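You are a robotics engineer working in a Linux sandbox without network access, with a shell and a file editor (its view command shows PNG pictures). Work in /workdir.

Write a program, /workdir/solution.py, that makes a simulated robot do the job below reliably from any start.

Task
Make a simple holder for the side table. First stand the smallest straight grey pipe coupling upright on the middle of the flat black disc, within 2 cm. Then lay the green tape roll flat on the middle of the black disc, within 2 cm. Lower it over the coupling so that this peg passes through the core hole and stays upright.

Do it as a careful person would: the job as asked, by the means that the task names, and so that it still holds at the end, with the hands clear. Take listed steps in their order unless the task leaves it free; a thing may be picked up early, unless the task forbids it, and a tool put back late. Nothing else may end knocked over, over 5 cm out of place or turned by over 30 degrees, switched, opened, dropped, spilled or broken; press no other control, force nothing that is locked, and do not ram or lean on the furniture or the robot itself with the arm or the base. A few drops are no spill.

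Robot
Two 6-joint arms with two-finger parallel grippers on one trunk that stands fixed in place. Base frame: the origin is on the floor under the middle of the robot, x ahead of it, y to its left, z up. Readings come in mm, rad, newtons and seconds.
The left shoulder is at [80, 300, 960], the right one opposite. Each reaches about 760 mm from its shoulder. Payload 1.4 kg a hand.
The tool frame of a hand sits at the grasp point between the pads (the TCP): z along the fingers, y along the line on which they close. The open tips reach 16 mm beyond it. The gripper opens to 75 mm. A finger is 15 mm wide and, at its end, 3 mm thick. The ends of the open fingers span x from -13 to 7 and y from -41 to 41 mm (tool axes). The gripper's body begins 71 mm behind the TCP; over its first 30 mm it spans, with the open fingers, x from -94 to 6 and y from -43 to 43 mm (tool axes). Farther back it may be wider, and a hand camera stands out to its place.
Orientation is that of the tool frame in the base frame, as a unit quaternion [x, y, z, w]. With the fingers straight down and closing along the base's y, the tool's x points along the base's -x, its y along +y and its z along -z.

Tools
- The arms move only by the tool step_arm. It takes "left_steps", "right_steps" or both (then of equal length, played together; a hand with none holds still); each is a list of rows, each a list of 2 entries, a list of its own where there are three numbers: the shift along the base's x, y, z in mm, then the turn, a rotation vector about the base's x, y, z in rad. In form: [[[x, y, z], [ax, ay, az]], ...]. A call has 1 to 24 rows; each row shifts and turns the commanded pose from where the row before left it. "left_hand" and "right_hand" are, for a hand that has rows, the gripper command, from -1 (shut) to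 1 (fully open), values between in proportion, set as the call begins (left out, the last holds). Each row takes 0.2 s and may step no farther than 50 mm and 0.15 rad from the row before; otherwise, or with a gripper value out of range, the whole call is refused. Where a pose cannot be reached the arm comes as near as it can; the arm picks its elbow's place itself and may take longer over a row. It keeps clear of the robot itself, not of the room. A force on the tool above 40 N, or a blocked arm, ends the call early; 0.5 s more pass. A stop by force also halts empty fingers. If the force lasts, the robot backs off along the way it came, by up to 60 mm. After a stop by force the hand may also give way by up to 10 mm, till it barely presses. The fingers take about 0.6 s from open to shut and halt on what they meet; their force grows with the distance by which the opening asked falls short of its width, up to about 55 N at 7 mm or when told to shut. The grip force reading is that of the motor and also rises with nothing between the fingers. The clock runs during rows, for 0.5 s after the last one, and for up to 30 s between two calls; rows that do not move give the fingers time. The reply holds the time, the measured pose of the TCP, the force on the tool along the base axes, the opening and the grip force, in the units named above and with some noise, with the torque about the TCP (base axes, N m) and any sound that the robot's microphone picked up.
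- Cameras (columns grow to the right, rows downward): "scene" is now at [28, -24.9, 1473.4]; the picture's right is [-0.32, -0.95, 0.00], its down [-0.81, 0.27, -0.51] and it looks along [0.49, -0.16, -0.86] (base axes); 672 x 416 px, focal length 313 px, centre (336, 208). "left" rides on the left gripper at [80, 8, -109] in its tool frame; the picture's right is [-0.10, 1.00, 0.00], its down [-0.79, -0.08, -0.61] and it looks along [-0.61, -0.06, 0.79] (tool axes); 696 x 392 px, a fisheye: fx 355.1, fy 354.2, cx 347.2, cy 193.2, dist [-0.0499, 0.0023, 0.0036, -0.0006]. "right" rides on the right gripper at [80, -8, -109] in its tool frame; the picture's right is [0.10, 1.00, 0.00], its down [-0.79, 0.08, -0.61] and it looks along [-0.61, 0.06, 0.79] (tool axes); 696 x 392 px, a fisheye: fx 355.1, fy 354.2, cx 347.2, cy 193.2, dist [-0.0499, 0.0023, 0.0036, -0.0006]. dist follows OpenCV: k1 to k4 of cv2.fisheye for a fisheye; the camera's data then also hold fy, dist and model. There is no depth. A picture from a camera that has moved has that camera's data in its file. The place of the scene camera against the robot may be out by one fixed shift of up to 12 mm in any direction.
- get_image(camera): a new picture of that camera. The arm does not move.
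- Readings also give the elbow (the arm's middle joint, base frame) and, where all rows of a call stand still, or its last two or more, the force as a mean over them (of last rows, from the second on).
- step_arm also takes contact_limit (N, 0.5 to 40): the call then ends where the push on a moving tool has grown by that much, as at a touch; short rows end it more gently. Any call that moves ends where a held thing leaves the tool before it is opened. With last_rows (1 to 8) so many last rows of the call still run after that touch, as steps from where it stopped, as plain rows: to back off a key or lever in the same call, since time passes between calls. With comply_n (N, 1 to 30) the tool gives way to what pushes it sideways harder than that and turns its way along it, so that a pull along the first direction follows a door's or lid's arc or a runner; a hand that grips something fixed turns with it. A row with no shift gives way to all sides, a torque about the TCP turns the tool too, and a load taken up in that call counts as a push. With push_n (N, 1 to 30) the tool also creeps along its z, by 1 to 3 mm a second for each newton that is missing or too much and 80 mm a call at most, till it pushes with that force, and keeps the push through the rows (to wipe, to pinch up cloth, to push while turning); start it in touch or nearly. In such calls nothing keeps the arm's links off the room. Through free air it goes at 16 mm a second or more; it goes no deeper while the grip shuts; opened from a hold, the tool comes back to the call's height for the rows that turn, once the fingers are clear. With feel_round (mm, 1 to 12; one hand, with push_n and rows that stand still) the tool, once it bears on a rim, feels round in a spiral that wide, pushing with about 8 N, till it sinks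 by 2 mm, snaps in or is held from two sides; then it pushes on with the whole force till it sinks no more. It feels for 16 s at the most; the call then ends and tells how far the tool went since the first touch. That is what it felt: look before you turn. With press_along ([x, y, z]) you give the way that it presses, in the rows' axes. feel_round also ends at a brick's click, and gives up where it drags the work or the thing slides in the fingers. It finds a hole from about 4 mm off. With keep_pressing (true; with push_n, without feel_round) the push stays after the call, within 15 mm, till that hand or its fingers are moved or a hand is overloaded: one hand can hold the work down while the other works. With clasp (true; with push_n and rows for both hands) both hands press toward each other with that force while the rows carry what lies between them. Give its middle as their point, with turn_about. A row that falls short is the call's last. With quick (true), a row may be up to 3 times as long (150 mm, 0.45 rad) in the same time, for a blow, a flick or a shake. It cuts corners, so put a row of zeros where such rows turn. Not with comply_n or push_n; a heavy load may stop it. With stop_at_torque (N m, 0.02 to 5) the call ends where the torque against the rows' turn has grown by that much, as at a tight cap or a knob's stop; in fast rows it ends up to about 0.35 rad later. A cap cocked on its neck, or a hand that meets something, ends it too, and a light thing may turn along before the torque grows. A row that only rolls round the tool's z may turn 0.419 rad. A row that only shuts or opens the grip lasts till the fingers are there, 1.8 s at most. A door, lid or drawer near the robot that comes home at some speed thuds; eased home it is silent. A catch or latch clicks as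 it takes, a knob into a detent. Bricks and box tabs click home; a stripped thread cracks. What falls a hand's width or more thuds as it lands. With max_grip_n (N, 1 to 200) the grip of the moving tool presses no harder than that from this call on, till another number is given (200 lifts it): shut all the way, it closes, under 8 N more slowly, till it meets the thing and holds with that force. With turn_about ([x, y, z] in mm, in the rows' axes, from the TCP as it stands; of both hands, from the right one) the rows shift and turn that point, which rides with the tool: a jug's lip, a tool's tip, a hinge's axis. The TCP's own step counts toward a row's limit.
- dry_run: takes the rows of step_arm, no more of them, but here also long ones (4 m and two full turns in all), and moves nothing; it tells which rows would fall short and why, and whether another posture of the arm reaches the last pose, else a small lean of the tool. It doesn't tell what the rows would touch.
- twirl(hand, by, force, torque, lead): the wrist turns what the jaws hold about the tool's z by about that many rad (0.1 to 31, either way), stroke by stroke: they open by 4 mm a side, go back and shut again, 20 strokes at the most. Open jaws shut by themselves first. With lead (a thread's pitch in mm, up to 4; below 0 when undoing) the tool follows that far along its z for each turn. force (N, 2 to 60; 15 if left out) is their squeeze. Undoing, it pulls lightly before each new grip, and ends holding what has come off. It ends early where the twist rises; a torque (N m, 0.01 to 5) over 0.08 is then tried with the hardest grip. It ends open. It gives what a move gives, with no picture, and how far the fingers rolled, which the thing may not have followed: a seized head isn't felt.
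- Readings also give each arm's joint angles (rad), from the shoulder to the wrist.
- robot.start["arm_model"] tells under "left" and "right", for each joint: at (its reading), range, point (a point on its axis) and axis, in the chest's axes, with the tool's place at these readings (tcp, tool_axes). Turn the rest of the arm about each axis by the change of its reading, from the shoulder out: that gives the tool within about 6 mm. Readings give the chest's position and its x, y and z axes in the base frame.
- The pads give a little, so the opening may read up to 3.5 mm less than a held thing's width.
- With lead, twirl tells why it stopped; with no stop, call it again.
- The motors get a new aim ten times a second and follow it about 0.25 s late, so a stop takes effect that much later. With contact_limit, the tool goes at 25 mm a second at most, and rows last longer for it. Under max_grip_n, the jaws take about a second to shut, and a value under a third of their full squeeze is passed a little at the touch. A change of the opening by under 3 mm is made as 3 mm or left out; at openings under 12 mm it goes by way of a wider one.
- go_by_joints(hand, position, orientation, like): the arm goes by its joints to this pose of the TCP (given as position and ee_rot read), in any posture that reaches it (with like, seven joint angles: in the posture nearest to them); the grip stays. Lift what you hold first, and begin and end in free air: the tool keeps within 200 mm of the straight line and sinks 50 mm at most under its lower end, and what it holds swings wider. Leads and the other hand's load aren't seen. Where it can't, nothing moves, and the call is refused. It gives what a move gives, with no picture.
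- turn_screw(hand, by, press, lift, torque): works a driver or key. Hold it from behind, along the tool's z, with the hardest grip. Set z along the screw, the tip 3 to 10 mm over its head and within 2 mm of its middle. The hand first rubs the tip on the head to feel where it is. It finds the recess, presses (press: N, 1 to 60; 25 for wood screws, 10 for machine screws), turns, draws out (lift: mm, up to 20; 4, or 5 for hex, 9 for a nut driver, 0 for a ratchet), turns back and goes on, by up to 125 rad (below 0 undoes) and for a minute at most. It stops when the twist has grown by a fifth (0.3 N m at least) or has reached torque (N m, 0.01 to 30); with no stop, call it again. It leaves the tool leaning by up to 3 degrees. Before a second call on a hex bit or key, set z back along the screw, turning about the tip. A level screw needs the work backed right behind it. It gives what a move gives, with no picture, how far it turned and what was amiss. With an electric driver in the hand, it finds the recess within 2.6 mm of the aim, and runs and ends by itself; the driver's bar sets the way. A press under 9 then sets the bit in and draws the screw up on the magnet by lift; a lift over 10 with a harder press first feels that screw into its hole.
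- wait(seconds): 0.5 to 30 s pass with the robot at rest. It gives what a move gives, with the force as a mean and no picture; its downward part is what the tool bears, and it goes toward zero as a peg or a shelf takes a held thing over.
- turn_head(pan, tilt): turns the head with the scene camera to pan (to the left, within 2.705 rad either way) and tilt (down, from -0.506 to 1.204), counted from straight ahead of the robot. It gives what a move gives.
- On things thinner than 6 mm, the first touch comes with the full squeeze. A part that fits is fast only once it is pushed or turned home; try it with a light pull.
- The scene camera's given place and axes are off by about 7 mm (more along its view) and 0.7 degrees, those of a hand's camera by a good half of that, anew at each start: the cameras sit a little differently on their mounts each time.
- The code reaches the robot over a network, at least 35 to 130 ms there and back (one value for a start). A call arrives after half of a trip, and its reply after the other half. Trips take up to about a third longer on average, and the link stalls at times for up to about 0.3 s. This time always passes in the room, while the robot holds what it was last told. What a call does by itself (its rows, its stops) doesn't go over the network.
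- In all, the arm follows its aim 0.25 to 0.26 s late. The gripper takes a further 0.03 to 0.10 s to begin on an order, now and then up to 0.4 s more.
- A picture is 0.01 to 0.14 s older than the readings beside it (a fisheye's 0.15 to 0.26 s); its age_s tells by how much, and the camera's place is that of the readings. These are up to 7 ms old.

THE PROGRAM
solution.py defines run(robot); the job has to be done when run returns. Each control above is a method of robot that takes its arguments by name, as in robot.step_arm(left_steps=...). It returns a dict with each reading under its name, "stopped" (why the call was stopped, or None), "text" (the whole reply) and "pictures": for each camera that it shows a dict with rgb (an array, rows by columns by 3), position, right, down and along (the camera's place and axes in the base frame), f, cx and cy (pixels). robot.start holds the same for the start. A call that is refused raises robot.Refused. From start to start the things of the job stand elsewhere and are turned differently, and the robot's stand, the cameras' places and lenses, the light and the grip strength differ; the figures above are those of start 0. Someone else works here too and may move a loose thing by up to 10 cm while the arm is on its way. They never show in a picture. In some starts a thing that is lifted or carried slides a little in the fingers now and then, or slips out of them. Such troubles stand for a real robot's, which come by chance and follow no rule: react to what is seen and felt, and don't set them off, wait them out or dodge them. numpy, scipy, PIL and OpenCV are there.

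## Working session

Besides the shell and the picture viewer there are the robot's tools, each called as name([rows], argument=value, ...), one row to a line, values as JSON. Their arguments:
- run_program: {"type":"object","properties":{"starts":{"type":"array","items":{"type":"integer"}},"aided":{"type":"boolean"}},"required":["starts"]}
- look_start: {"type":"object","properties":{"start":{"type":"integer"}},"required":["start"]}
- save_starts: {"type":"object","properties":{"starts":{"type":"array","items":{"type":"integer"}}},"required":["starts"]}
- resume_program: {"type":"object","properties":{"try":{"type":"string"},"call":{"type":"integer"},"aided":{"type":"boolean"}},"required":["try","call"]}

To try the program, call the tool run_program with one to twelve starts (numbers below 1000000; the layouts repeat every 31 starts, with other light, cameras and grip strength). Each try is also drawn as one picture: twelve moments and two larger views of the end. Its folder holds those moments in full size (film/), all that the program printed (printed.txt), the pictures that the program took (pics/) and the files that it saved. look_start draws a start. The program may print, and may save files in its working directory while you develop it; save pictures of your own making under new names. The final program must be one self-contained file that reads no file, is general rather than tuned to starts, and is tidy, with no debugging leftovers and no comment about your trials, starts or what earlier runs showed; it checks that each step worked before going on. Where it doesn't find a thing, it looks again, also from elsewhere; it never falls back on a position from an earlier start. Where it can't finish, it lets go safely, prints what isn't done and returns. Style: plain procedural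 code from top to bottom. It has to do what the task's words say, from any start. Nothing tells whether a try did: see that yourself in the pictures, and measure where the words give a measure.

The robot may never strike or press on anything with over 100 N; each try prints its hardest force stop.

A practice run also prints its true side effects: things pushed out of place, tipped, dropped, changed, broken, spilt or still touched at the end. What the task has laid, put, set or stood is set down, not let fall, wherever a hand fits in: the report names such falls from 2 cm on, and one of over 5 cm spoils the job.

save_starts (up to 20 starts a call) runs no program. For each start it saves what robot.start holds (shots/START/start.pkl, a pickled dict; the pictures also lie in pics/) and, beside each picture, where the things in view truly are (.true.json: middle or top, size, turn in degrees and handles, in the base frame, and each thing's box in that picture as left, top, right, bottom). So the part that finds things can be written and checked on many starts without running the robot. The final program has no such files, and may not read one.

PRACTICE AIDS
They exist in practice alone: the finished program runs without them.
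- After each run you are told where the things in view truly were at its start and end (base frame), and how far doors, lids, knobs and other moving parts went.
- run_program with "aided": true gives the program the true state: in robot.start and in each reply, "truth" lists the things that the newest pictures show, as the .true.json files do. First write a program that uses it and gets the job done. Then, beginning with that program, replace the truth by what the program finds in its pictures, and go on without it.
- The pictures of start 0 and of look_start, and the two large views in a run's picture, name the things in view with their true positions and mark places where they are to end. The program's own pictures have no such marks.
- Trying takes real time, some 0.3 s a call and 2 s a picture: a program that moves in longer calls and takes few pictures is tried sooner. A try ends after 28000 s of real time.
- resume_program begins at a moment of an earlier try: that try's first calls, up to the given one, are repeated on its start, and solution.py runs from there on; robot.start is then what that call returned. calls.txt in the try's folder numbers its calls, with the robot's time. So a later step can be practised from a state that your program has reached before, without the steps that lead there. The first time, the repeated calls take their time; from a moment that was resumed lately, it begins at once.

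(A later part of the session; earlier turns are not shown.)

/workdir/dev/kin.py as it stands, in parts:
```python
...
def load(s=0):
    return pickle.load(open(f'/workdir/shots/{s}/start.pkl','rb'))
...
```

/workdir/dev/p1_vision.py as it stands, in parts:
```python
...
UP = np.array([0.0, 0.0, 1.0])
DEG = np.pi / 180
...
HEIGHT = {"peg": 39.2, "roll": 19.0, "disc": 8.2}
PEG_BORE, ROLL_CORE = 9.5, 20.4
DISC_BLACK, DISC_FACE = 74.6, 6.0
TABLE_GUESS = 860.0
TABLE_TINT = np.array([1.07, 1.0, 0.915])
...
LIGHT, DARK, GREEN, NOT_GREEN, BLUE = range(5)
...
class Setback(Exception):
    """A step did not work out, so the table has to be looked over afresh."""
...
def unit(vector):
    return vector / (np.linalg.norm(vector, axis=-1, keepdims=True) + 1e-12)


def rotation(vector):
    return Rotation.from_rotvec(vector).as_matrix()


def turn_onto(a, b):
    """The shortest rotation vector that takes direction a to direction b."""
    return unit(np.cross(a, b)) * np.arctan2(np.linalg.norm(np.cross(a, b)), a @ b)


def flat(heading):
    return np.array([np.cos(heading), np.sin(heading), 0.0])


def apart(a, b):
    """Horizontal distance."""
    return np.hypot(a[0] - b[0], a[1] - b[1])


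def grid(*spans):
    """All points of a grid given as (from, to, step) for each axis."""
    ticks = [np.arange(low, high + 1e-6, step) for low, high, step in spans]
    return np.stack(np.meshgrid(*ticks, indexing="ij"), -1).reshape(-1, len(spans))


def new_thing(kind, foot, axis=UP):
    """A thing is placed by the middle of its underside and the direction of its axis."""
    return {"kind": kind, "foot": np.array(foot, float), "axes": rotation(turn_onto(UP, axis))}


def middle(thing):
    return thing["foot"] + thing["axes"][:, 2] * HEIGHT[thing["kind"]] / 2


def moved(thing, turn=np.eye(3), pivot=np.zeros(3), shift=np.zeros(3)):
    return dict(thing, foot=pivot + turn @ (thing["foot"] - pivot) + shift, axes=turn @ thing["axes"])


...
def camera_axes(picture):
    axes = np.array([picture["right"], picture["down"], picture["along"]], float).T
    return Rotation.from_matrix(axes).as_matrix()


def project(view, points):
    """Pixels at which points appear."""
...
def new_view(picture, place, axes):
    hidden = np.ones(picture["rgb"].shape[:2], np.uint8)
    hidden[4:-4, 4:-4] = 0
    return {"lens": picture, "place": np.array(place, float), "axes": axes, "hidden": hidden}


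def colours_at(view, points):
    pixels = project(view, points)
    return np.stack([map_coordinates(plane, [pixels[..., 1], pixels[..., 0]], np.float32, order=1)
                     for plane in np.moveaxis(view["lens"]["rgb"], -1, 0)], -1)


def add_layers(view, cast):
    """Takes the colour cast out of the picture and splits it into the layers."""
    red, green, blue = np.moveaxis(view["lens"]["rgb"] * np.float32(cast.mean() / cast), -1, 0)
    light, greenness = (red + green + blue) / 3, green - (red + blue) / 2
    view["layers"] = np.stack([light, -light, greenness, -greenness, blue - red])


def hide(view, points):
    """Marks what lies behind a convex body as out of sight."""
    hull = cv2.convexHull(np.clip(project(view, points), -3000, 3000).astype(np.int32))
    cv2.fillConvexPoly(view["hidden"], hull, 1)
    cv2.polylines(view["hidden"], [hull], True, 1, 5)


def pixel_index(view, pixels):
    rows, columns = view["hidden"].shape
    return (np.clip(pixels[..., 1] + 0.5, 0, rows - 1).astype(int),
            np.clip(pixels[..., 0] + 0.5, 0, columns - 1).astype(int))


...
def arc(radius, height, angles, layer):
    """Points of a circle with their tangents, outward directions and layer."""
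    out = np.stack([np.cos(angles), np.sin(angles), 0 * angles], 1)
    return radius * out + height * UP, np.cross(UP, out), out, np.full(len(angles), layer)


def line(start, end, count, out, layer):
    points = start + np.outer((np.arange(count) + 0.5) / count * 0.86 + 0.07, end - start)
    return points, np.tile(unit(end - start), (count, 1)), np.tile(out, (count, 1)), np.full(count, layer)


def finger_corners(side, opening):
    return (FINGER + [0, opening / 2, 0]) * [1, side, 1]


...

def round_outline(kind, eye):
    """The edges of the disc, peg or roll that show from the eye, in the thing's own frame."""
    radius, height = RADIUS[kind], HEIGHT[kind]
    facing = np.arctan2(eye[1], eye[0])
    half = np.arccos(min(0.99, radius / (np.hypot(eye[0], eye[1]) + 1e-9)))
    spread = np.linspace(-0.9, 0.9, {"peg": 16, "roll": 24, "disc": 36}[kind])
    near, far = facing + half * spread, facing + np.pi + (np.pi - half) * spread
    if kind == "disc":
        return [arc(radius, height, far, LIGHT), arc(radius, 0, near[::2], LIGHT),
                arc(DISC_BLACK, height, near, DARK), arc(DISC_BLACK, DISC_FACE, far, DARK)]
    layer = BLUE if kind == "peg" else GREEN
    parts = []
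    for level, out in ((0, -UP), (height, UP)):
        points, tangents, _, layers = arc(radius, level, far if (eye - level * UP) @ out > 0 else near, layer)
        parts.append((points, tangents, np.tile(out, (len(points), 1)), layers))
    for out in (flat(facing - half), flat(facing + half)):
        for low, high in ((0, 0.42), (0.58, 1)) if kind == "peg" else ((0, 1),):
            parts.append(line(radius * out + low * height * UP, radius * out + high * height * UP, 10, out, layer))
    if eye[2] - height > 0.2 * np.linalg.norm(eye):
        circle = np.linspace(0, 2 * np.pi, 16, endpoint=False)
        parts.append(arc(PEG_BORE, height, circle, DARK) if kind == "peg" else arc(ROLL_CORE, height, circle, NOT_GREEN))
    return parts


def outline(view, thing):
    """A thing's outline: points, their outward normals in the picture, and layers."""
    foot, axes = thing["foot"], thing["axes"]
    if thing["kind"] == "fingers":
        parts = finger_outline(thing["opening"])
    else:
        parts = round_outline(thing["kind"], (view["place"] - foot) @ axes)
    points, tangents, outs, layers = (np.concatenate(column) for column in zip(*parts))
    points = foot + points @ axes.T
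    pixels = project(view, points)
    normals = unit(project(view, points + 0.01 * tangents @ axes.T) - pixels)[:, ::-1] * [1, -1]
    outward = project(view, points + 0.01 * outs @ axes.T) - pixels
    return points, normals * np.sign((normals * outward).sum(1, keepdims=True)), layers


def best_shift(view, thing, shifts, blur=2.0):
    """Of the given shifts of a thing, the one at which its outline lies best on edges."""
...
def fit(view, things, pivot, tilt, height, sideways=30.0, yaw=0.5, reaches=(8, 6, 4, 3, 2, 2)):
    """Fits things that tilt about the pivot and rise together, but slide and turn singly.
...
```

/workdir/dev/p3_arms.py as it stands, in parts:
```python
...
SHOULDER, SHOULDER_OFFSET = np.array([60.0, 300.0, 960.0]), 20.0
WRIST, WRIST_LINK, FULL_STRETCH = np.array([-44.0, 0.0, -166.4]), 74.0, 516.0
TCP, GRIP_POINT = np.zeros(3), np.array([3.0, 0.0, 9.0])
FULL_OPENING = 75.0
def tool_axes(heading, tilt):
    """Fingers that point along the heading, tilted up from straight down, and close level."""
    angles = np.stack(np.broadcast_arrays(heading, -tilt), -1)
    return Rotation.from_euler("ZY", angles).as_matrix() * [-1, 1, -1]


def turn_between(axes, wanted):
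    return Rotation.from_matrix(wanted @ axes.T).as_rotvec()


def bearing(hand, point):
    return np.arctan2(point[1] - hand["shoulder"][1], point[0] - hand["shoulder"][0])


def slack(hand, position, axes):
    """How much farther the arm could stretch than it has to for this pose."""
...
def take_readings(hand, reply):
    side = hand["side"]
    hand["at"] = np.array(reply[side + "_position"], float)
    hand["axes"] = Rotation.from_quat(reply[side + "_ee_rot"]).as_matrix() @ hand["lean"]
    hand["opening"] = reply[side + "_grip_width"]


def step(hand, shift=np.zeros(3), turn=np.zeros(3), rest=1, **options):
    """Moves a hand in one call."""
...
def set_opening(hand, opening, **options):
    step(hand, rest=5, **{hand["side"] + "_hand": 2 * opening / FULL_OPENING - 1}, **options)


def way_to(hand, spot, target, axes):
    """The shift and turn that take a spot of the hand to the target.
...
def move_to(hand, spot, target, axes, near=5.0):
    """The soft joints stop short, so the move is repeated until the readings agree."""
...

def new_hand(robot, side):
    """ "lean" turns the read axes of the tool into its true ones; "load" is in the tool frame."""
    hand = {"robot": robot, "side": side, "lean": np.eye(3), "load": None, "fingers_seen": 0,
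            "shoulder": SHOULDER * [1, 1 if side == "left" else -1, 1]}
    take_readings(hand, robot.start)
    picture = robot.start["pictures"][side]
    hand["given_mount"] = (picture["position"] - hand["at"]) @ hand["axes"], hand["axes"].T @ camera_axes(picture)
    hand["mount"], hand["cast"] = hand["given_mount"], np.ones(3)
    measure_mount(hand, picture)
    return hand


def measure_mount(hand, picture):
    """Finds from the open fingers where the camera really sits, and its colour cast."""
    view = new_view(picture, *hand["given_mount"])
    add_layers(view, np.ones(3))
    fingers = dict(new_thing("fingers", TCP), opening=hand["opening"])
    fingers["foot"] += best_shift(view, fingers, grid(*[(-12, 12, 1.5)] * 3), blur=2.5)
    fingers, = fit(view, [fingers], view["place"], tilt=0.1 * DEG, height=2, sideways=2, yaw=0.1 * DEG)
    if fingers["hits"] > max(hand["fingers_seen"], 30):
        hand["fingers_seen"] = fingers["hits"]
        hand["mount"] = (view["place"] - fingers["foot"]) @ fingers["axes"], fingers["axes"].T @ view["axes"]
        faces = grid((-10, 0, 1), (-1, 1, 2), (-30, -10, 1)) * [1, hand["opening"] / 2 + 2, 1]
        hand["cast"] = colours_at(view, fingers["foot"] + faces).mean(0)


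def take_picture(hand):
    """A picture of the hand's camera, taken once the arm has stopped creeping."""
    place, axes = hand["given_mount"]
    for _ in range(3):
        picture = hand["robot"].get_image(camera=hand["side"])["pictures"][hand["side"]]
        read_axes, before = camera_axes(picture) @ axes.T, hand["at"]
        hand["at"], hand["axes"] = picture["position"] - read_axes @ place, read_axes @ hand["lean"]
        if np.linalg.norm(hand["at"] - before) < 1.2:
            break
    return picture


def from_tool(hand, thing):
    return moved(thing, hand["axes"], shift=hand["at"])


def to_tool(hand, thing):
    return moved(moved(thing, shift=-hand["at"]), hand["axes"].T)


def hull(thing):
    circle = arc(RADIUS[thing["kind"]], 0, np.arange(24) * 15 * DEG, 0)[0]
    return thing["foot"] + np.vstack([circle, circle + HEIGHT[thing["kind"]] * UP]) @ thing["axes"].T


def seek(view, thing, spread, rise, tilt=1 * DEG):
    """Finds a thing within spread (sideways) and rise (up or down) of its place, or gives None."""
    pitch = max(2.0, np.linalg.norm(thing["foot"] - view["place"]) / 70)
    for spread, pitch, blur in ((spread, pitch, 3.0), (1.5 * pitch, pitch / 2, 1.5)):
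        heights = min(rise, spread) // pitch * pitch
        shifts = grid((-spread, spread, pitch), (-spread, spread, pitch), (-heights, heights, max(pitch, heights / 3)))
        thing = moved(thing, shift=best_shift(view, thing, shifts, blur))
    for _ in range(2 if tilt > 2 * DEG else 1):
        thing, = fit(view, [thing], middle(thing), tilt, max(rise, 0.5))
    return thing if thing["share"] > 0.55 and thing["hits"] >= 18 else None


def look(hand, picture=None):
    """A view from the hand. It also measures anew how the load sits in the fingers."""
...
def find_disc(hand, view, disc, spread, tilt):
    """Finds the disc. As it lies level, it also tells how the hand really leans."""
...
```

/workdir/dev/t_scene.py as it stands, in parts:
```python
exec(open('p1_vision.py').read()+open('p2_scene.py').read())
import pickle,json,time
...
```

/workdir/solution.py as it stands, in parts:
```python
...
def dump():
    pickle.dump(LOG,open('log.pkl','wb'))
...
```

View /tmp/m.png

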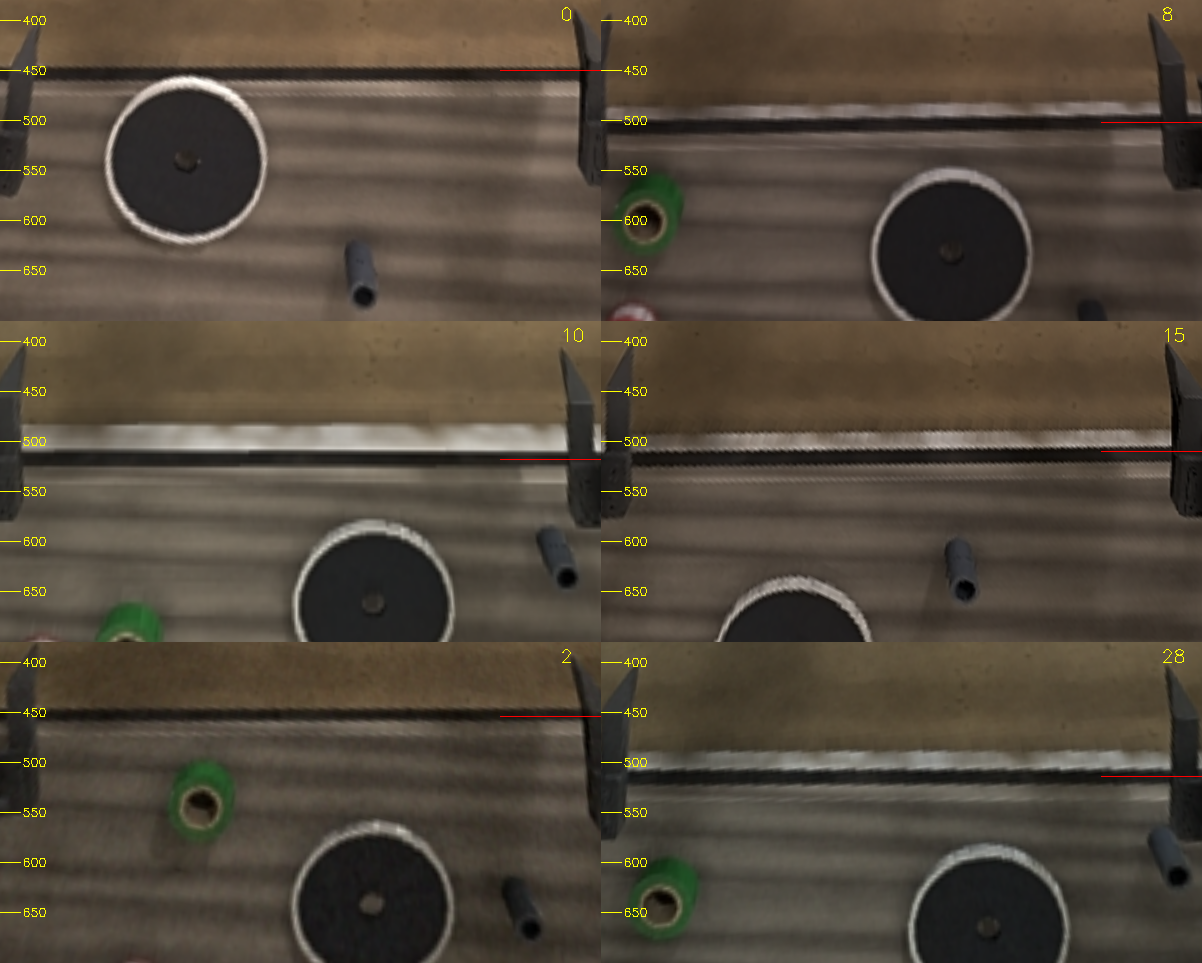

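```bash
cd /workdir/dev; python3 - <<'E'
s=open('p3_arms.py').read()
a=s.index('def new_hand');b=s.index('def from_tool')
s=s[:a]+'''def new_hand(robot, side):
    """A hand's state. Its "lean" turns the read tool axes into the true ones, "top" is the
    table's height by its readings, and its camera's "mount" and its "load" are in the tool frame.
    """
    hand = {"robot": robot, "side": side, "shoulder": SHOULDER * [1, 1 if side == "left" else -1, 1],
            "lean": np.eye(3), "top": TABLE_GUESS, "mount": None, "fingers_seen": 0, "load": None}
    take_readings(hand, robot.start)
    return hand


def take_picture(hand):
    """A picture of the hand's camera, taken again if the arm crept meanwhile."""
    for _ in range(3):
        before = hand["at"]
        picture = hand["robot"].get_image(camera=hand["side"])["pictures"][hand["side"]]
        take_readings(hand, hand["robot"].wait(seconds=0.5))
        if np.linalg.norm(hand["at"] - before) < 0.8:
            break
    return picture


def measure_mount(hand, picture):
    """Finds from the open fingers where the camera really sits, and its colour cast."""
    read_axes = hand["axes"] @ hand["lean"].T
    view = new_view(picture, (picture["position"] - hand["at"]) @ read_axes, read_axes.T @ camera_axes(picture))
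    add_layers(view, np.ones(3))
    fingers = dict(new_thing("fingers", TCP), opening=hand["opening"])
    fingers["foot"] += best_shift(view, fingers, grid(*[(-13.5, 13.5, 1.5)] * 3), blur=2.5)
    fingers, = fit(view, [fingers], view["place"], tilt=0.1 * DEG, height=2, sideways=2, yaw=0.1 * DEG)
    if fingers["hits"] > max(hand["fingers_seen"], 30):
        hand["fingers_seen"] = fingers["hits"]
        hand["mount"] = (view["place"] - fingers["foot"]) @ fingers["axes"], fingers["axes"].T @ view["axes"]
        faces = grid((-10, 0, 1), (-1, 1, 2), (-30, -10, 1)) * [1, hand["opening"] / 2 + 2, 1]
        hand["cast"] = colours_at(view, fingers["foot"] + faces).mean(0)
    if hand["mount"] is None:
        raise Setback(f"the {hand['side']} camera doesn't show the fingers")


'''+s[b:]
a=s.index('def hull');b=s.index('def seek')
hull=s[a:b];s=s[:a]+s[b:]
open('p3_arms.py','w').write(s)
s=open('p1_vision.py').read()
s=s.replace('''def finger_corners''',hull+'def finger_corners')
open('p1_vision.py','w').write(s)
E
cat > p2_scene.py <<'E'
# ---------------------------------------------------------------- the head camera

MAP_X, MAP_Y, MAP_STEP = (350, 950), (-700, 700), 4.0
HEAD_POSES = ((0.0, 0.95), (0.3, 0.85), (-0.3, 0.85))


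def map_points(height):
    points = grid((*MAP_X, MAP_STEP), (*MAP_Y, MAP_STEP), (height, height, 1))
    return points.reshape(-1, int((MAP_Y[1] - MAP_Y[0]) / MAP_STEP) + 1, 3)


def tint(colours):
    """Blueness and greenness, whatever the brightness."""
    red, green, blue = np.moveaxis(np.log(cv2.GaussianBlur(colours, (0, 0), 0.8) + 4), -1, 0)
    return np.stack([blue - red, green - (red + blue) / 2], -1)


def blobs(mask):
    count, labels = cv2.connectedComponents(mask.astype(np.uint8))
    return [labels == i for i in range(1, count)]


def grown(mask, distance):
    return cv2.distanceTransform((~mask).astype(np.uint8), cv2.DIST_L2, 5) * MAP_STEP <= distance


def without_specks(mask, cells):
    return cv2.morphologyEx(mask.astype(np.uint8), cv2.MORPH_OPEN, np.ones((cells, cells))) > 0


def read_scene(picture):
    """Maps the table from a picture of the head camera; gives None if the disc isn't in it.

    The map holds the disc, the peg and roll where they were found, the table's front "edge",
    and as "clutter" the outlines of all else, in rows of x, y, radius and height.
    """
    view = new_view(picture, picture["position"], camera_axes(picture))
    wood = np.median(colours_at(view, grid((560, 800, 10), (-400, 300, 10), (TABLE_GUESS, TABLE_GUESS, 1))), 0)
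    add_layers(view, wood / TABLE_TINT)
    disc = new_thing("disc", [650, 0, TABLE_GUESS])
    disc["foot"] += best_shift(view, disc, grid((-200, 220, 4), (-480, 480, 4), (0, 0, 1)), blur=1.0)
    disc, = fit(view, [disc], disc["foot"], tilt=0.1 * DEG, height=8, reaches=(3, 3, 2, 2, 2))
    if disc["share"] < 0.4 or disc["hits"] < 40:
        return None
    top = disc["foot"][2]
    table = {"disc": new_thing("disc", disc["foot"])}

    points = map_points(top)
    wood_tint = tint(np.float32([[wood]]))[0, 0]
    bare = without_specks((abs(tint(colours_at(view, points)) - wood_tint) < [0.09, 0.06]).all(-1), 5)
    table["edge"] = points[np.argmax(bare.mean(1) > 0.3), 0, 0] + 20
    on_table = points[..., 0] > table["edge"]
    on_disc = np.linalg.norm(points - disc["foot"], axis=-1) < RADIUS["disc"] + 12

    # The roll is a green patch and the peg a bluish one, each with free table around it.
    for kind, level, area in (("roll", 5.0, 2700), ("peg", 16.0, 900)):
        blueness, greenness = np.moveaxis(tint(colours_at(view, map_points(top + level))) - wood_tint, -1, 0)
        mask = greenness > 0.25 if kind == "roll" else (blueness > np.where(on_disc, 0.31, 0.24)) & (greenness < 0.1)
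        best = 0.3
        for blob in blobs(mask & on_table):
            size = blob.sum() * MAP_STEP ** 2 / area
            if 0.2 < size < 3:
                around = grown(blob, 36) & ~grown(blob, 16) & on_table
                score = (bare | on_disc)[around].mean() * min(size, 1 / size) ** 0.5
                if score > best:
                    best, table[kind] = score, new_thing(kind, points[blob].mean(0))

    for kind in table.keys() & RADIUS.keys():
        hide(view, hull(table[kind]))
    known = grown(view["hidden"][pixel_index(view, project(view, points))] > 0, 10)
    table["clutter"] = np.zeros((0, 4))
    for blob in blobs(without_specks(~bare & on_table & ~known, 4)):
        rim = points[blob & grown(~blob, MAP_STEP)][::3]
        height = 120 if blob.sum() * MAP_STEP ** 2 > 100 ** 2 else 25
        table["clutter"] = np.vstack([table["clutter"], rim * [1, 1, 0] @ np.eye(3, 4) + [0, 0, 2, height]])
    return table


def survey(robot, first):
    """Maps the table, turning the head on to its other poses while something is missing."""
    best = None
    for turn in range(first, first + len(HEAD_POSES)):
        pan, tilt = HEAD_POSES[turn % len(HEAD_POSES)]
        robot.turn_head(pan=pan, tilt=tilt)
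        table = read_scene(robot.get_image(camera="scene")["pictures"]["scene"])
        if table and (best is None or len(table) > len(best)):
            best = table
        if best and "roll" in best and ("peg" in best or apart(best["roll"]["foot"], best["disc"]["foot"]) < 40):
            break
    if best is None:
        raise Setback("the black disc isn't in sight")
    return best


E
cat > p4_plan.py <<'E'
# ---------------------------------------------------------------- planning

OPEN_FOR = {"peg": 52.0, "roll": FULL_OPENING}
TILTS, SWINGS = np.arange(26, 63, 2) * DEG, np.arange(-40, 41, 10) * DEG
CAMERA_BALL = [80.0, 0.0, -111.0, 14.0]
WAY_ROUND = 5.0


def grip_height(kind, tilt):
    """A hand held nearly level takes the roll higher up, to keep its camera off the table."""
    return np.interp(tilt, [48 * DEG, 56 * DEG], [12, 15.5] if kind == "roll" else [25, 27])


def hand_balls(opening):
    """Balls in the tool frame (x, y, z, radius) that cover a hand; the last is its camera."""
    half = opening / 2
    finger = [[0, half + 1, 10, 7], [-6, half + 4, -12, 12], [-8, half + 12, -50, 14], [-25, 30, -90, 32]]
    return np.vstack([finger, np.array(finger) * [1, -1, 1, 1], [[*WRIST, 40]], [CAMERA_BALL]])


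def obstacles(table, but):
    known = [[*table[kind]["foot"][:2], RADIUS[kind], HEIGHT[kind] + DISC_FACE * table[kind].get("on_disc", 0)]
             for kind in RADIUS if kind in table and kind not in but]
    return np.vstack([table["clutter"], np.reshape(known, (-1, 4)), [[0, 0, 0, 0]]])


def room(hand, things, at, axes, balls):
    """For each pose of the hand, the least gap between its balls and upright cylinders."""
    centres = at[:, None] + np.einsum("nij,bj->nbi", axes, balls[:, :3])
    things = things[np.argsort(np.hypot(*(things[:, :2] - at.mean(0)[:2]).T) - things[:, 2])[:150]]
    beside = np.linalg.norm(centres[:, :, None, :2] - things[:, :2], axis=-1) - things[:, 2]
    above = centres[:, :, None, 2] - hand["top"] - things[:, 3]
    return (np.maximum(beside, 1.5 * above - 0.5 * balls[:, 3:]) - balls[:, 3:]).min((1, 2))


def stances(hand, table, kind, foot, lift):
    """For each tilt, the cost of the best heading for having the thing at foot, and that heading.

    lift is how far straight above that place the hand has to reach as well.
    """
    tilts, swings = (values.ravel() for values in np.meshgrid(TILTS, SWINGS, indexing="ij"))
    axes = tool_axes(bearing(hand, foot) + swings, tilts)
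    at = foot + np.outer(grip_height(kind, tilts), UP) - axes @ GRIP_POINT
    spare = slack(hand, at + lift * UP, axes)
    but = [kind] + ["disc"] * int(apart(foot, table["disc"]["foot"]) < RADIUS["disc"]) + ["peg"] * int(lift > HEIGHT["peg"])
    gap = room(hand, obstacles(table, but), at, axes, hand_balls(OPEN_FOR[kind]))
    camera = at + axes @ CAMERA_BALL[:3]
    camera_gap = np.maximum(camera[:, 2] - hand["top"], (table["edge"] - camera[:, 0]) / 2) - CAMERA_BALL[3]
    costs = ((swings / (20 * DEG)) ** 2 + (np.maximum(35 - spare, 0) / 14) ** 2
             + (np.maximum(25 - gap, 0) / 8) ** 2 + (np.maximum(8 - camera_gap, 0) / 4) ** 2)
    costs[spare < (7 if lift < HEIGHT["peg"] else -12)] = np.inf
    costs = costs.reshape(len(TILTS), -1)
    return costs.min(1), bearing(hand, foot) + SWINGS[costs.argmin(1)]


def plan_move(hand, table, kind, source, goals, lift):
    """The cheapest way for a hand to take a thing from source to one of goals (place, extra cost).

    The hand keeps its tilt all the way, so that the thing stays upright.
    """
    pick_costs, pick_headings = stances(hand, table, kind, source, 0)
    plans = []
    for goal, extra in goals:
        costs, headings = stances(hand, table, kind, goal, lift)
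        costs = costs + pick_costs + extra + ((TILTS - 38 * DEG) / (15 * DEG)) ** 2
        i = costs.argmin()
        plans.append({"hand": hand, "kind": kind, "cost": costs[i], "tilt": TILTS[i], "goal": goal,
                      "pick_axes": tool_axes(pick_headings[i], TILTS[i]), "place_axes": tool_axes(headings[i], TILTS[i])})
    return min(plans, key=lambda plan: plan["cost"])


def foot_for(hand, thing):
    """Where a thing's foot is by this hand's readings."""
    return np.array([*thing["foot"][:2], hand["top"] + DISC_FACE * thing.get("on_disc", 0)])


def plan_to_disc(hands, table, kind, source):
    """The best hand's plan for taking a thing from source (a thing) to its place on the disc.

    A far disc has the peg stood a little short of its middle, toward the hand that brings the roll.
    """
    plans = []
    for hand in hands:
        if kind == "roll":
            goals, lift = [(foot_for(hand, table["peg"]), 0)], HEIGHT["peg"] + 12
        else:
            centre = foot_for(hand, table["disc"]) + DISC_FACE * UP
            shoulder = min((other["shoulder"] for other in hands), key=lambda point: apart(point, centre))
            short = np.interp(apart(shoulder, centre), [660, 705], [0, 12])
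            goals, lift = [(centre + short * unit((shoulder - centre) * [1, 1, 0]), 0)], 12
        plans.append(plan_move(hand, table, kind, foot_for(hand, source), goals, lift))
    return min(plans, key=lambda plan: plan["cost"])


def free_spots(table, kind):
    """Places along the table's front edge with room all round."""
    things = obstacles(table, [kind])
    spots = grid((table["edge"] + 55, table["edge"] + 135, 40), (-300, 300, 50), (0, 0, 1))
    gaps = (np.linalg.norm(spots[:, None, :2] - things[:, :2], axis=-1) - things[:, 2]).min(1)
    return [new_thing(kind, spot) for spot in spots[gaps > RADIUS[kind] + 30]]


def plan_to_table(hands, table, kind, onward):
    """The best plan for moving a thing to a free spot; with onward, to one that suits the way on."""
    plans = []
    for spot in free_spots(table, kind):
        extra = plan_to_disc(hands, table, kind, spot)["cost"] if onward else 0
        plans += [dict(plan_move(hand, table, kind, foot_for(hand, table[kind]), [(foot_for(hand, spot), extra)], 12),
                       to_table=True) for hand in hands if np.isfinite(extra)]
    return min(plans, key=lambda plan: plan["cost"], default={"cost": np.inf})


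def choose_plan(hands, table, kind):
    """Takes the thing straight to the disc, or by way of a free spot where that is much easier."""
    plan = plan_to_disc(hands, table, kind, table[kind])
    if plan["cost"] > 2 * WAY_ROUND:
        other = plan_to_table(hands, table, kind, onward=True)
        if other["cost"] + WAY_ROUND < plan["cost"]:
            plan = other
    if not np.isfinite(plan["cost"]):
        raise Setback(f"no hand can take the {kind} to the disc")
    return plan


E
cat > /tmp/t.py <<'E'
import sys;sys.path.insert(0,'/workdir/dev')
exec(''.join(open('/workdir/dev/'+f).read() for f in('p1_vision.py','p2_scene.py','p3_arms.py','p4_plan.py')))
import pickle,time,json
np.set_printoptions(suppress=True,linewidth=200,precision=0)
class R:pass
for s in range(31):
    r=R();r.start=pickle.load(open(f'/workdir/shots/{s}/start.pkl','rb'))
    hands=[new_hand(r,x) for x in('left','right')];th={}
    for c in ['scene','left','right']:
        for t in json.load(open(f'/workdir/shots/{s}/pics/000_{c}.true.json'))['things']:
            if t['size'][0]!=40: th[t['name']]=np.array(t['centre'])
    T=read_scene(r.start['pictures']['scene'])
    out=[s,T['edge']]
    for k,n in(('disc','reactor disc'),('peg','pipe coupling'),('roll','insulating tape')):
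        T[k]=new_thing(k,[*th[n][:2],860])
    cl=[[*th['thread tape'][:2],26,25]]
    if 'parts tray' in th: cl+=[[x,th['parts tray'][1]-200,2,120] for x in range(570,870,10)]+[[570,th['parts tray'][1]+y,2,120] for y in range(-200,200,10)]
    T['clutter']=np.array(cl,float)
    for kind in('peg','roll'):
        for _ in range(3):
            t=time.time();p=choose_plan(hands,T,kind);t=time.time()-t
            hd=lambda A,f:np.degrees(np.arctan2(A[1,2],A[0,2])-bearing(p['hand'],f)).round()
            out+=['|',kind,p['hand']['side'][0],'c%.1f'%p['cost'],'t%d'%round(p['tilt']/DEG),hd(p['pick_axes'],T[kind]['foot']),hd(p['place_axes'],p['goal']),'%.1fs'%t if t>.3 else '']
            T[kind]=dict(new_thing(kind,p['goal']),on_disc=not p.get('to_table'))
            if not p.get('to_table'):break
            out.append(p['goal'])
    print(*out)
E
python3 /tmp/t.py
```

```text
0 470.0 | peg l c0.6 t48 0.0 0.0  | roll r c0.0 t38 0.0 0.0 
1 494.0 | peg l c1.3 t38 0.0 0.0  [549.   0. 860.] | peg r c1.3 t54 -0.0 -0.0  | roll r c2.0 t54 0.0 -0.0 
2 474.0 | peg l c0.4 t48 -0.0 0.0  | roll l c0.6 t50 -0.0 0.0 
3 478.0 | peg r c1.5 t56 0.0 0.0  | roll r c6.6 t56 -20.0 0.0 
4 466.0 | peg l c0.7 t48 10.0 0.0  | roll l c0.6 t50 -0.0 0.0 
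5 474.0 | peg l c0.7 t50 -0.0 0.0  | roll l c0.9 t52 0.0 0.0 
6 494.0 | peg l c0.0 t38 -0.0 0.0  | roll r c4.0 t56 -10.0 0.0 
7 486.0 | peg l c1.1 t52 0.0 0.0  | roll r c1.4 t38 -0.0 0.0  [ 541. -150.  860.] | roll l c1.4 t54 0.0 0.0 
8 522.0 | peg l c0.6 t48 -0.0 0.0  | roll r c2.9 t58 0.0 0.0 
9 486.0 | peg r c4.1 t60 0.0 0.0  | roll r c7.5 t58 -0.0 0.0 
10 538.0 | peg l c0.3 t46 0.0 -0.0  | roll r c2.2 t48 -10.0 0.0  [ 593. -100.  860.] | roll l c1.2 t54 0.0 -0.0 
11 470.0 | peg r c2.5 t60 0.0 0.0  | roll r c4.8 t58 -0.0 0.0 
12 486.0 | peg l c1.1 t54 -0.0 0.0  | roll r c0.0 t38 -0.0 0.0 
13 482.0 | peg l c2.6 t62 0.0 0.0  | roll r c5.3 t38 0.0 0.0 1.4s [ 537. -150.  860.] | roll l c5.3 t58 0.0 0.0 
14 486.0 | peg l c2.3 t58 -0.0 0.0  | roll l c5.2 t56 0.0 0.0 
15 534.0 | peg r c1.6 t56 0.0 0.0  | roll r c2.9 t56 0.0 0.0 
16 478.0 | peg l c1.3 t54 0.0 0.0  | roll l c2.1 t54 0.0 0.0 
17 482.0 | peg l c0.1 t42 0.0 -0.0  | roll l c0.5 t48 0.0 0.0 
18 494.0 | peg l c3.2 t62 0.0 0.0  | roll l c7.7 t58 -0.0 0.0 
19 466.0 | peg l c0.0 t38 0.0 -0.0  | roll l c0.3 t36 0.0 0.0 
20 486.0 | peg l c2.8 t62 -0.0 -0.0  | roll r c5.9 t38 0.0 0.0  [ 541. -150.  860.] | roll l c5.9 t58 0.0 0.0 
21 470.0 | peg l c0.1 t42 -0.0 -0.0  | roll l c0.2 t44 0.0 0.0 
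22 486.0 | peg l c1.0 t52 0.0 0.0  | roll r c0.0 t40 -0.0 -0.0 
23 478.0 | peg l c0.0 t38 0.0 0.0  | roll l c0.2 t44 0.0 0.0 
24 482.0 | peg l c0.0 t38 -0.0 -0.0  | roll r c1.5 t54 -0.0 0.0  [537. -50. 860.] | roll l c0.0 t38 0.0 -0.0 
25 478.0 | peg l c3.9 t60 0.0 0.0  | roll r c1.1 t54 -0.0 0.0 
26 474.0 | peg l c0.5 t48 0.0 -0.0  | roll r c5.4 t56 -0.0 0.0 1.3s [ 529. -100.  860.] | roll l c0.7 t50 0.0 0.0 
27 490.0 | peg l c0.9 t52 -0.0 0.0  | roll r c0.4 t48 0.0 -0.0 
28 534.0 | peg l c0.4 t48 0.0 0.0  | roll r c1.0 t38 -0.0 0.0  [ 589. -100.  860.] | roll l c1.0 t52 0.0 0.0 
29 490.0 | peg l c5.7 t42 0.0 0.0  [545. -50. 860.] | peg r c5.7 t62 0.0 0.0  | roll r c12.7 t58 0.0 0.0 
30 470.0 | peg l c0.0 t40 0.0 0.0  | roll r c0.0 t40 0.0 0.0 
```

```bash
cd /workdir/dev; cat > p5_task.py <<'E'
# ---------------------------------------------------------------- the steps

CRUISE_HEIGHT = 135.0
PARK = np.array([260.0, 400.0, 990.0])
NEAR_MIDDLE = 17.0
ROUNDS = 14


def within_reach(hand, position, axes):
    """The position, drawn back toward the shoulder until the arm reaches it with ease."""
    back = -10 * flat(bearing(hand, position))
    while slack(hand, position, axes) < 30 and apart(position, hand["shoulder"]) > 200:
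        position = position + back
    return position


def rise(hand):
    height = hand["top"] + CRUISE_HEIGHT
    if hand["at"][2] < height - 25:
        move_to(hand, TCP, within_reach(hand, np.array([*hand["at"][:2], height]), hand["axes"]), hand["axes"], near=15)


def travel(hand, position, axes):
    """Takes the empty hand over everything to a position, or as near as it reaches with ease."""
    rise(hand)
    above = np.array([*position[:2], max(position[2], hand["top"] + CRUISE_HEIGHT)])
    move_to(hand, TCP, within_reach(hand, above, axes), axes, near=15)


def park(hand):
    """Takes the hand out of the head camera's view and out of the other hand's way."""
    position = PARK * [1, np.sign(hand["shoulder"][1]), 1]
    if apart(hand["at"], position) > 40:
        travel(hand, position, tool_axes(bearing(hand, position), 10 * DEG))


def look_at(hand, point):
    """Goes to where the hand's camera looks down on a point of the table, and gives that view."""
    heading = bearing(hand, point)
    travel(hand, np.array([*point[:2], hand["top"]]) - 120 * flat(heading), tool_axes(heading, 25 * DEG))
    set_opening(hand, FULL_OPENING)
    picture = take_picture(hand)
    measure_mount(hand, picture)
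    return look(hand, picture)


def inspect_disc(hand, table):
    """Looks closely at the disc and at what is on it, and corrects the map."""
    view = look_at(hand, table["disc"]["foot"])
    disc = find_disc(hand, view, new_thing("disc", foot_for(hand, table["disc"])), 70, 5 * DEG)
    if disc is None:
        raise Setback(f"the {hand['side']} camera doesn't show the disc")
    shift = (disc["foot"] - table["disc"]["foot"]) * [1, 1, 0]
    hand["top"], table["disc"] = disc["foot"][2], disc
    table["clutter"][:, :2] += shift[:2]
    table["edge"] += shift[0]
    for kind in ("roll", "peg"):
        if kind in table:
            table[kind] = moved(table[kind], shift=shift)
        found = seek(view, new_thing(kind, disc["foot"] + DISC_FACE * UP), 66, 0, tilt=0.3 * DEG)
        if found and apart(found["foot"], disc["foot"]) < DISC_BLACK:
            table[kind] = dict(found, on_disc=True)
            if kind == "roll" and apart(found["foot"], disc["foot"]) < 30:
                peg = seek(view, dict(new_thing("peg", found["foot"]), sunk=HEIGHT["roll"]), 4, 0, tilt=0.3 * DEG)
                if peg and apart(peg["foot"], found["foot"]) < 6:
                    table["peg"] = dict(peg, on_disc=True, threaded=True)
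                    return


def pick_up(plan, table):
    """Closes in on the thing, looking again at each stage, and grips it."""
    hand, kind, axes = plan["hand"], plan["kind"], plan["pick_axes"]
    back, height = -unit(axes[:, 2] * [1, 1, 0]), grip_height(kind, plan["tilt"])
    thing = new_thing(kind, foot_for(hand, table[kind]))
    travel(hand, thing["foot"] + 80 * back, axes)
    set_opening(hand, OPEN_FOR[kind])
    for behind, above, near, spread, rise in ((80, 50, 10, 45, 20), (25, 28, 5, 15, 8), (0, 12, 3, 8, 5)):
        move_to(hand, GRIP_POINT, thing["foot"] + behind * back + (height + above) * UP, axes, near)
        thing = seek(look(hand), thing, spread, rise)
        if thing is None:
            raise Setback(f"the {kind} isn't where it was")
    for _ in range(4):
        move_to(hand, GRIP_POINT, thing["foot"] + height * UP, axes, near=2)
        thing = seek(look(hand), thing, 8, 4)
        if thing is None:
            raise Setback(f"the {kind} isn't where it was")
        if (abs((thing["foot"] + height * UP - hand["at"] - hand["axes"] @ GRIP_POINT)) < 3).all():
            break
    set_opening(hand, 0, max_grip_n=40)
    hand["load"], hand["source"] = to_tool(hand, thing), (thing["foot"], axes)
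    hand["load"]["foot"][1] = 0
    check_grip(hand)


def check_grip(hand):
    if abs(hand["opening"] - 2 * RADIUS[hand["load"]["kind"]] + 1) > 5:
        raise Setback(f"the {hand['load']['kind']} isn't in the fingers")


def load_foot(hand):
    return from_tool(hand, hand["load"])["foot"]


def upright(hand, axes):
    """Tool axes near the given ones with which the load is upright."""
    return rotation(turn_onto(axes @ hand["load"]["axes"][:, 2], UP)) @ axes


def move_load(hand, foot, axes, near=5.0):
    move_to(hand, hand["load"]["foot"], foot, upright(hand, axes), near)
    check_grip(hand)


def carry(hand, table, foot, axes):
    """Carries the load until it is over foot, no higher than what lies on the way calls for."""
    load, start, start_axes = hand["load"], load_foot(hand), hand["axes"]
    shares = np.linspace(0, 1, 12)[:, None]
    way_axes = rotation(shares * turn_between(start_axes, axes)) @ start_axes
    way = (start + shares * (foot - start)) * [1, 1, 0] - way_axes @ load["foot"]
    radius = RADIUS[load["kind"]]
    balls = np.vstack([hand_balls(hand["opening"]), [*load["foot"] + radius * load["axes"][:, 2], radius]])
    for height in hand["top"] + np.array([32, 45, 60, 80, 110, 150]):
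        gaps = room(hand, obstacles(table, [load["kind"]]), way + height * UP, way_axes, balls)
        if gaps.min() > min(12, gaps[0] - 1):
            break
    back = -flat(bearing(hand, start)) * 0.7 * max(0, 30 + 0.5 * (height - start[2]) - slack(hand, hand["at"], start_axes))
    move_load(hand, np.array([*start[:2], height]) + back, start_axes, near=8)
    look(hand)
    start = load_foot(hand)
    legs = int(apart(start, foot) // 110 + 1)
    for share in np.arange(1, legs + 1) / legs:
        point = start + share * (foot - start)
        move_load(hand, np.array([*point[:2], height]), rotation(share * turn_between(start_axes, axes)) @ start_axes, near=10)


def lower(hand, foot, axes):
    """Lowers the load straight to foot in small steps, or until something bears it."""
    spot, push = hand["load"]["foot"], 0.0
    while push < 16 and load_foot(hand)[2] > foot[2] + 1:
        height = load_foot(hand)[2]
        down = min(3.0, height - foot[2] + 1)
        shift, turn = way_to(hand, spot, np.array([*foot[:2], height - down]), upright(hand, axes))
        step(hand, shift * (1 if turn.any() else [0.7, 0.7, 1]), turn, rest=0)
        push = max(0.0, push + down - (height - load_foot(hand)[2]))
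    if push > 6:
        step(hand, (push - 4) * UP)
    check_grip(hand)


def let_go(hand):
    """Opens the fingers and draws them up and back from the thing."""
    kind, hand["load"] = hand["load"]["kind"], None
    set_opening(hand, OPEN_FOR[kind])
    axes, back = hand["axes"], -unit(hand["axes"][:, 2] * [1, 1, 0])
    step(hand, 12 * UP + (4 * back if slack(hand, hand["at"], axes) < 20 else 0))
    step(hand, 40 * UP + 35 * back)


def set_on_table(hand, table, foot, axes):
    carry(hand, table, foot, axes)
    look(hand)
    lower(hand, foot - 8 * UP, axes)
    let_go(hand)


def follow_disc(hand, table, view):
    """Finds the disc again from a hand that is on its way to it, also if it has been moved."""
    disc = find_disc(hand, view, table["disc"], 20, 0.7 * DEG) or find_disc(hand, view, table["disc"], 130, 0.7 * DEG)
    if disc is None:
        raise Setback("the disc isn't where it was")
    table["disc"], hand["top"] = disc, disc["foot"][2]


def stand_peg(plan, table):
    hand, axes = plan["hand"], plan["place_axes"]
    back = -unit(axes[:, 2] * [1, 1, 0])
    aim = (plan["goal"] - table["disc"]["foot"]) * [1, 1, 0] + DISC_FACE * UP
    table["disc"] = new_thing("disc", foot_for(hand, table["disc"]))
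    carry(hand, table, plan["goal"] + 70 * back, axes)
    follow_disc(hand, table, look(hand))
    for _ in range(3):
        goal = table["disc"]["foot"] + aim
        move_load(hand, goal + 22 * UP + 8 * back, axes)
        follow_disc(hand, table, look(hand))
        if apart(goal, table["disc"]["foot"] + aim) < 8:
            break
    for _ in range(3):
        goal = table["disc"]["foot"] + aim
        move_load(hand, np.array([*goal[:2], load_foot(hand)[2]]), axes, near=4)
        lower(hand, goal - UP, axes)
        follow_disc(hand, table, look(hand))
        miss = load_foot(hand) - table["disc"]["foot"] - aim
        if miss[2] < 3 and apart(miss, TCP) < 5:
            break
        if apart(miss, TCP) >= 5:
            move_load(hand, load_foot(hand) + 15 * UP, axes)
    if miss[2] > 12 or apart(load_foot(hand), table["disc"]["foot"]) > NEAR_MIDDLE:
        raise Setback("the peg doesn't come down on the middle of the disc")
    let_go(hand)


def follow_peg(hand, table, spread):
    """Measures where the peg stands, in the same picture that shows how the roll is held."""
    view = look(hand)
    if spread > 20:
        before = table["disc"]["foot"]
        follow_disc(hand, table, view)
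        table["peg"] = new_thing("peg", table["peg"]["foot"] + table["disc"]["foot"] - before)
    peg = seek(view, new_thing("peg", table["peg"]["foot"]), spread, 1.5, tilt=0.3 * DEG)
    if peg is None or apart(peg["foot"], table["disc"]["foot"]) > NEAR_MIDDLE + 5:
        raise Setback("the peg isn't standing on the middle of the disc")
    table["peg"] = peg
    return peg["foot"]


def line_up(hand, foot, axes):
    """Brings the load straight over foot, keeping its height."""
    target = np.array([*foot[:2], load_foot(hand)[2]])
    for _ in range(6):
        if apart(load_foot(hand), foot) < 0.8:
            return
        shift, turn = way_to(hand, hand["load"]["foot"], target, upright(hand, axes))
        step(hand, shift * (1 if turn.any() else 0.8), turn)


def thread_roll(plan, table):
    hand, axes = plan["hand"], plan["place_axes"]
    back, tall = -unit(axes[:, 2] * [1, 1, 0]), HEIGHT["peg"]
    table["disc"], table["peg"] = new_thing("disc", foot_for(hand, table["disc"])), dict(table["peg"], foot=plan["goal"])
    carry(hand, table, plan["goal"] + 90 * back, axes)
    foot = follow_peg(hand, table, 25)
    move_load(hand, foot + 65 * back + (tall + 20) * UP, axes)
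    foot = follow_peg(hand, table, 25)
    for _ in range(4):
        move_load(hand, foot + (tall + 20) * UP, axes)
        for gap in (20, 9):
            lower(hand, foot + (tall + gap) * UP, axes)
            for _ in range(3):
                foot = follow_peg(hand, table, 8)
                miss = apart(load_foot(hand), foot)
                line_up(hand, foot, axes)
                if miss < 2.5:
                    break
        lower(hand, foot + (tall - 10) * UP, axes)
        look(hand)
        if load_foot(hand)[2] < foot[2] + tall - 4:
            lower(hand, foot - UP, axes)
            look(hand)
            if load_foot(hand)[2] < foot[2] + 15:
                let_go(hand)
                return
    raise Setback("the roll doesn't go over the peg")


def recover(hand, table):
    """After a setback: puts back what the hand still holds, and draws the hand clear."""
    try:
        if hand["load"] and hand["opening"] > 15:
            foot, axes = hand["source"]
            if apart(load_foot(hand), foot) > 10:
                move_load(hand, load_foot(hand) + 10 * UP, hand["axes"])
                carry(hand, table, foot, axes)
            lower(hand, foot - 8 * UP, axes)
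    except Setback as trouble:
        print(f"While putting back: {trouble}.")
    try:
        if hand["load"]:
            let_go(hand)
        park(hand)
    except Setback as trouble:
        print(f"While drawing back: {trouble}.")


def next_plan(hands, table):
    """What to do next, by how things stand; None when the holder is finished."""
    peg, roll = table.get("peg"), table.get("roll")
    centre = table["disc"]["foot"]
    if peg and peg.get("on_disc") and apart(peg["foot"], centre) < NEAR_MIDDLE:
        if peg.get("threaded"):
            return None
        kind = "roll"
    elif roll and (apart(roll["foot"], centre) < 70 or (peg and peg.get("threaded"))):
        plan = plan_to_table(hands, table, "roll", onward=False)
        if not np.isfinite(plan["cost"]):
            raise Setback("the roll is in the way")
        return plan
    else:
        kind = "peg"
    if kind not in table:
        raise Setback(f"the {kind} isn't in sight")
    return choose_plan(hands, table, kind)


def run(robot):
    hands = [new_hand(robot, side) for side in ("left", "right")]
    table, setbacks = None, 0
    for _ in range(ROUNDS):
        try:
            for hand in hands:
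                park(hand)
            table = survey(robot, setbacks)
            far, near = sorted(hands, key=lambda hand: -apart(hand["shoulder"], table["disc"]["foot"]))
            if far["mount"] is None:
                inspect_disc(far, table)
                park(far)
            inspect_disc(near, table)
            plan = next_plan(hands, table)
            if plan is None:
                park(near)
                print("Done: the peg stands on the middle of the disc, with the roll around it.")
                return
            if plan["hand"] is far:
                park(near)
            pick_up(plan, table)
            if plan.get("to_table"):
                set_on_table(plan["hand"], table, plan["goal"], plan["place_axes"])
            elif plan["kind"] == "peg":
                stand_peg(plan, table)
            else:
                thread_roll(plan, table)
        except Setback as trouble:
            print(f"Setback: {trouble}.")
            setbacks += 1
            for hand in hands:
                recover(hand, table)
    print("Not done.")
E
python3 - <<'E'
s=open('/workdir/dev/p1_vision.py').read()
s=s.replace('''def round_outline(kind, eye):
    """The edges of the disc, peg or roll that show from the eye, in the thing's own frame."""''','''def round_outline(kind, eye, sunk):
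    """The edges of the disc, peg or roll that show from the eye, in the thing's own frame.

    Of a peg that is sunk in the roll, only the top shows, against the roll.
    """''')
s=s.replace('''    layer = BLUE if kind == "peg" else GREEN
    parts = []
''','''    circle = np.linspace(0, 2 * np.pi, 16, endpoint=False)
    if sunk:
        return [arc(PEG_BORE, height, circle, DARK)] + [
            line(radius * out + (sunk + 1) * UP, radius * out + (sunk + 9) * UP, 8, out, BLUE)
            for out in (flat(facing - half), flat(facing + half))]
    layer = BLUE if kind == "peg" else GREEN
    parts = []
''')
s=s.replace('''        circle = np.linspace(0, 2 * np.pi, 16, endpoint=False)
        parts.append(arc(PEG''','''        parts.append(arc(PEG''')
s=s.replace('(view["place"] - foot) @ axes)\n','(view["place"] - foot) @ axes, thing.get("sunk"))\n')
open('/workdir/dev/p1_vision.py','w').write(s)
E
cat > devlog.py <<'E'


# ---- development logging (not part of the final program)
import pickle as _pk, time as _tm
np.set_printoptions(suppress=True, linewidth=200, precision=1)
_LOG = []; _S = {"n": 0, "truth": {}, "calls": 0}
_NAMES = {"pipe coupling": "peg", "reactor disc": "disc", "insulating tape": "roll"}
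class _Robot:
    def __init__(self, r): self._r = r; self.start = r.start; self.Refused = r.Refused
    def __getattr__(self, name):
        f = getattr(self._r, name)
        def call(**k):
            r = f(**k); _S["calls"] += 1
            if name == "get_image":
                _S["truth"] = {_NAMES[t["name"]]: t for t in r.get("truth", []) if t["name"] in _NAMES and max(t["size"]) != 56}
                _S["n"] += 1
            if name == "step_arm":
                side = "left" if "left_steps" in k else "right"
                rows = np.array(k[side + "_steps"]).sum(0)
                extra = [l for l in r["text"].split("\n") if "reach" in l or "sound" in l or "hear" in l or "clear" in l]
                if _VERBOSE or extra or r["stopped"]:
                    print("   ", _S["calls"], "t%.0f" % r["time"], side[0], "cmd", rows[0], np.degrees(rows[1]), "at", r[side + "_position"], "F", r[side + "_contact_force"], "g", r[side + "_grip_width"], r[side + "_gripper_force"], r["stopped"] or "", *extra)
            _LOG.append((name, k, {a: b for a, b in r.items() if a != "pictures"}))
            return r
        return call
_VERBOSE = True
_seek = seek
_VIEWS = []
def seek(view, thing, spread, rise, tilt=1 * DEG, **k):
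    global fit
    keep = {}; f0 = fit
    def f(*a, **k):
        keep["t"] = f0(*a, **k); return keep["t"]
    fit = f
    try: out = _seek(view, thing, spread, rise, tilt, **k)
    finally: fit = f0
    t = keep["t"][0]; tr = _S["truth"].get(t["kind"])
    print("  pic", _S["n"], t["kind"], "OK" if out else "NO", "foot", t["foot"], "moved", t["foot"] - thing["foot"], "lean", np.degrees(turn_onto(UP, t["axes"][:, 2]))[:2], "share %.2f" % t["share"], t["hits"],
          *(["err", middle(t) - tr["centre"], "tilt", tr["tilt"]] if tr else []))
    if not _VIEWS or _VIEWS[-1][0] != _S["n"]: _VIEWS.append((_S["n"], cv2.resize(view["lens"]["rgb"][..., ::-1], None, fx=2, fy=2), []))
    _VIEWS[-1][2].append({"view": {k: (v.copy() if k == "hidden" else v) for k, v in view.items() if k != "layers"}, "thing": thing, "args": (spread, rise, tilt), "found": t, "ok": bool(out), "truth": tr, "cast": _S.get("cast")})
    for q in project(view, outline(view, t)[0]): cv2.circle(_VIEWS[-1][1], tuple(int(v) for v in np.clip(q * 2 + 1, -9, 9999)), 1, (0, 255, 255) if out else (0, 0, 255), -1)
    return out
def _trace(name, show):
    f = globals()[name]
    def g(*a, **k):
        r = f(*a, **k); show(r, *a); return r
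    globals()[name] = g
def _before(name):
    f = globals()[name]
    def g(*a, **k):
        print(name, "call", _S["calls"]); return f(*a, **k)
    globals()[name] = g
_trace("add_layers", lambda r, v, c: _S.update(cast=c))
_trace("read_scene", lambda r, *a: print("scene", r and {k: (v["foot"] if k in RADIUS else v if k == "edge" else len(v)) for k, v in r.items()}))
_trace("next_plan", lambda r, *a: print("PLAN", r and (r["hand"]["side"], r["kind"], "cost %.1f" % r["cost"], "tilt %.0f" % (r["tilt"] / DEG), r["goal"], r.get("to_table"), "swing", np.degrees(np.arctan2(r["pick_axes"][1, 2], r["pick_axes"][0, 2]) - bearing(r["hand"], a[1][r["kind"]]["foot"])).round(), np.degrees(np.arctan2(r["place_axes"][1, 2], r["place_axes"][0, 2]) - bearing(r["hand"], r["goal"])).round())))
_trace("inspect_disc", lambda r, h, t: print("inspected", h["side"], "lean", np.degrees(Rotation.from_matrix(h["lean"]).as_rotvec()), "top %.1f" % h["top"], "mount", h["mount"][0], h["fingers_seen"]))
_trace("look", lambda r, h, *a: h["load"] and print("  load in tool", h["load"]["foot"], h["load"]["axes"][:, 2] * 100, "slack %.0f" % slack(h, h["at"], h["axes"]), "tilt %.1f" % (np.arccos(-h["axes"][2, 2]) / DEG)))
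for _n in ("pick_up", "carry", "lower", "let_go", "line_up", "park", "recover", "stand_peg", "thread_roll", "set_on_table"): _before(_n)
_run = run
def run(robot):
    t = _tm.process_time()
    try: _run(_Robot(robot))
    finally:
        print("cpu %.0f" % (_tm.process_time() - t), "calls", _S["calls"], "pics", _S["n"])
        for n, im, _ in _VIEWS: cv2.imwrite("fit%02d.jpg" % n, im[::-1, ::-1])
        _pk.dump({"log": _LOG, "seeks": [(n, s) for n, _, s in _VIEWS]}, open("log.pkl", "wb"))
E
cat > build.sh <<'E'
#!/bin/sh
cd /workdir/dev
cat p1_vision.py p2_scene.py p3_arms.py p4_plan.py p5_task.py > /workdir/solution.py
[ "$1" = final ] || cat devlog.py >> /workdir/solution.py
python3 -c "exec(open('/workdir/solution.py').read())"; wc -l /workdir/solution.py
E
chmod +x build.sh; tail -c 50 p1_vision.py | od -c | tail -3; ./build.sh
```

```text
0000040           r   e   t   u   r   n       t   h   i   n   g   s  \n
0000060  \n  \n
0000062
1060 /workdir/solution.py
```

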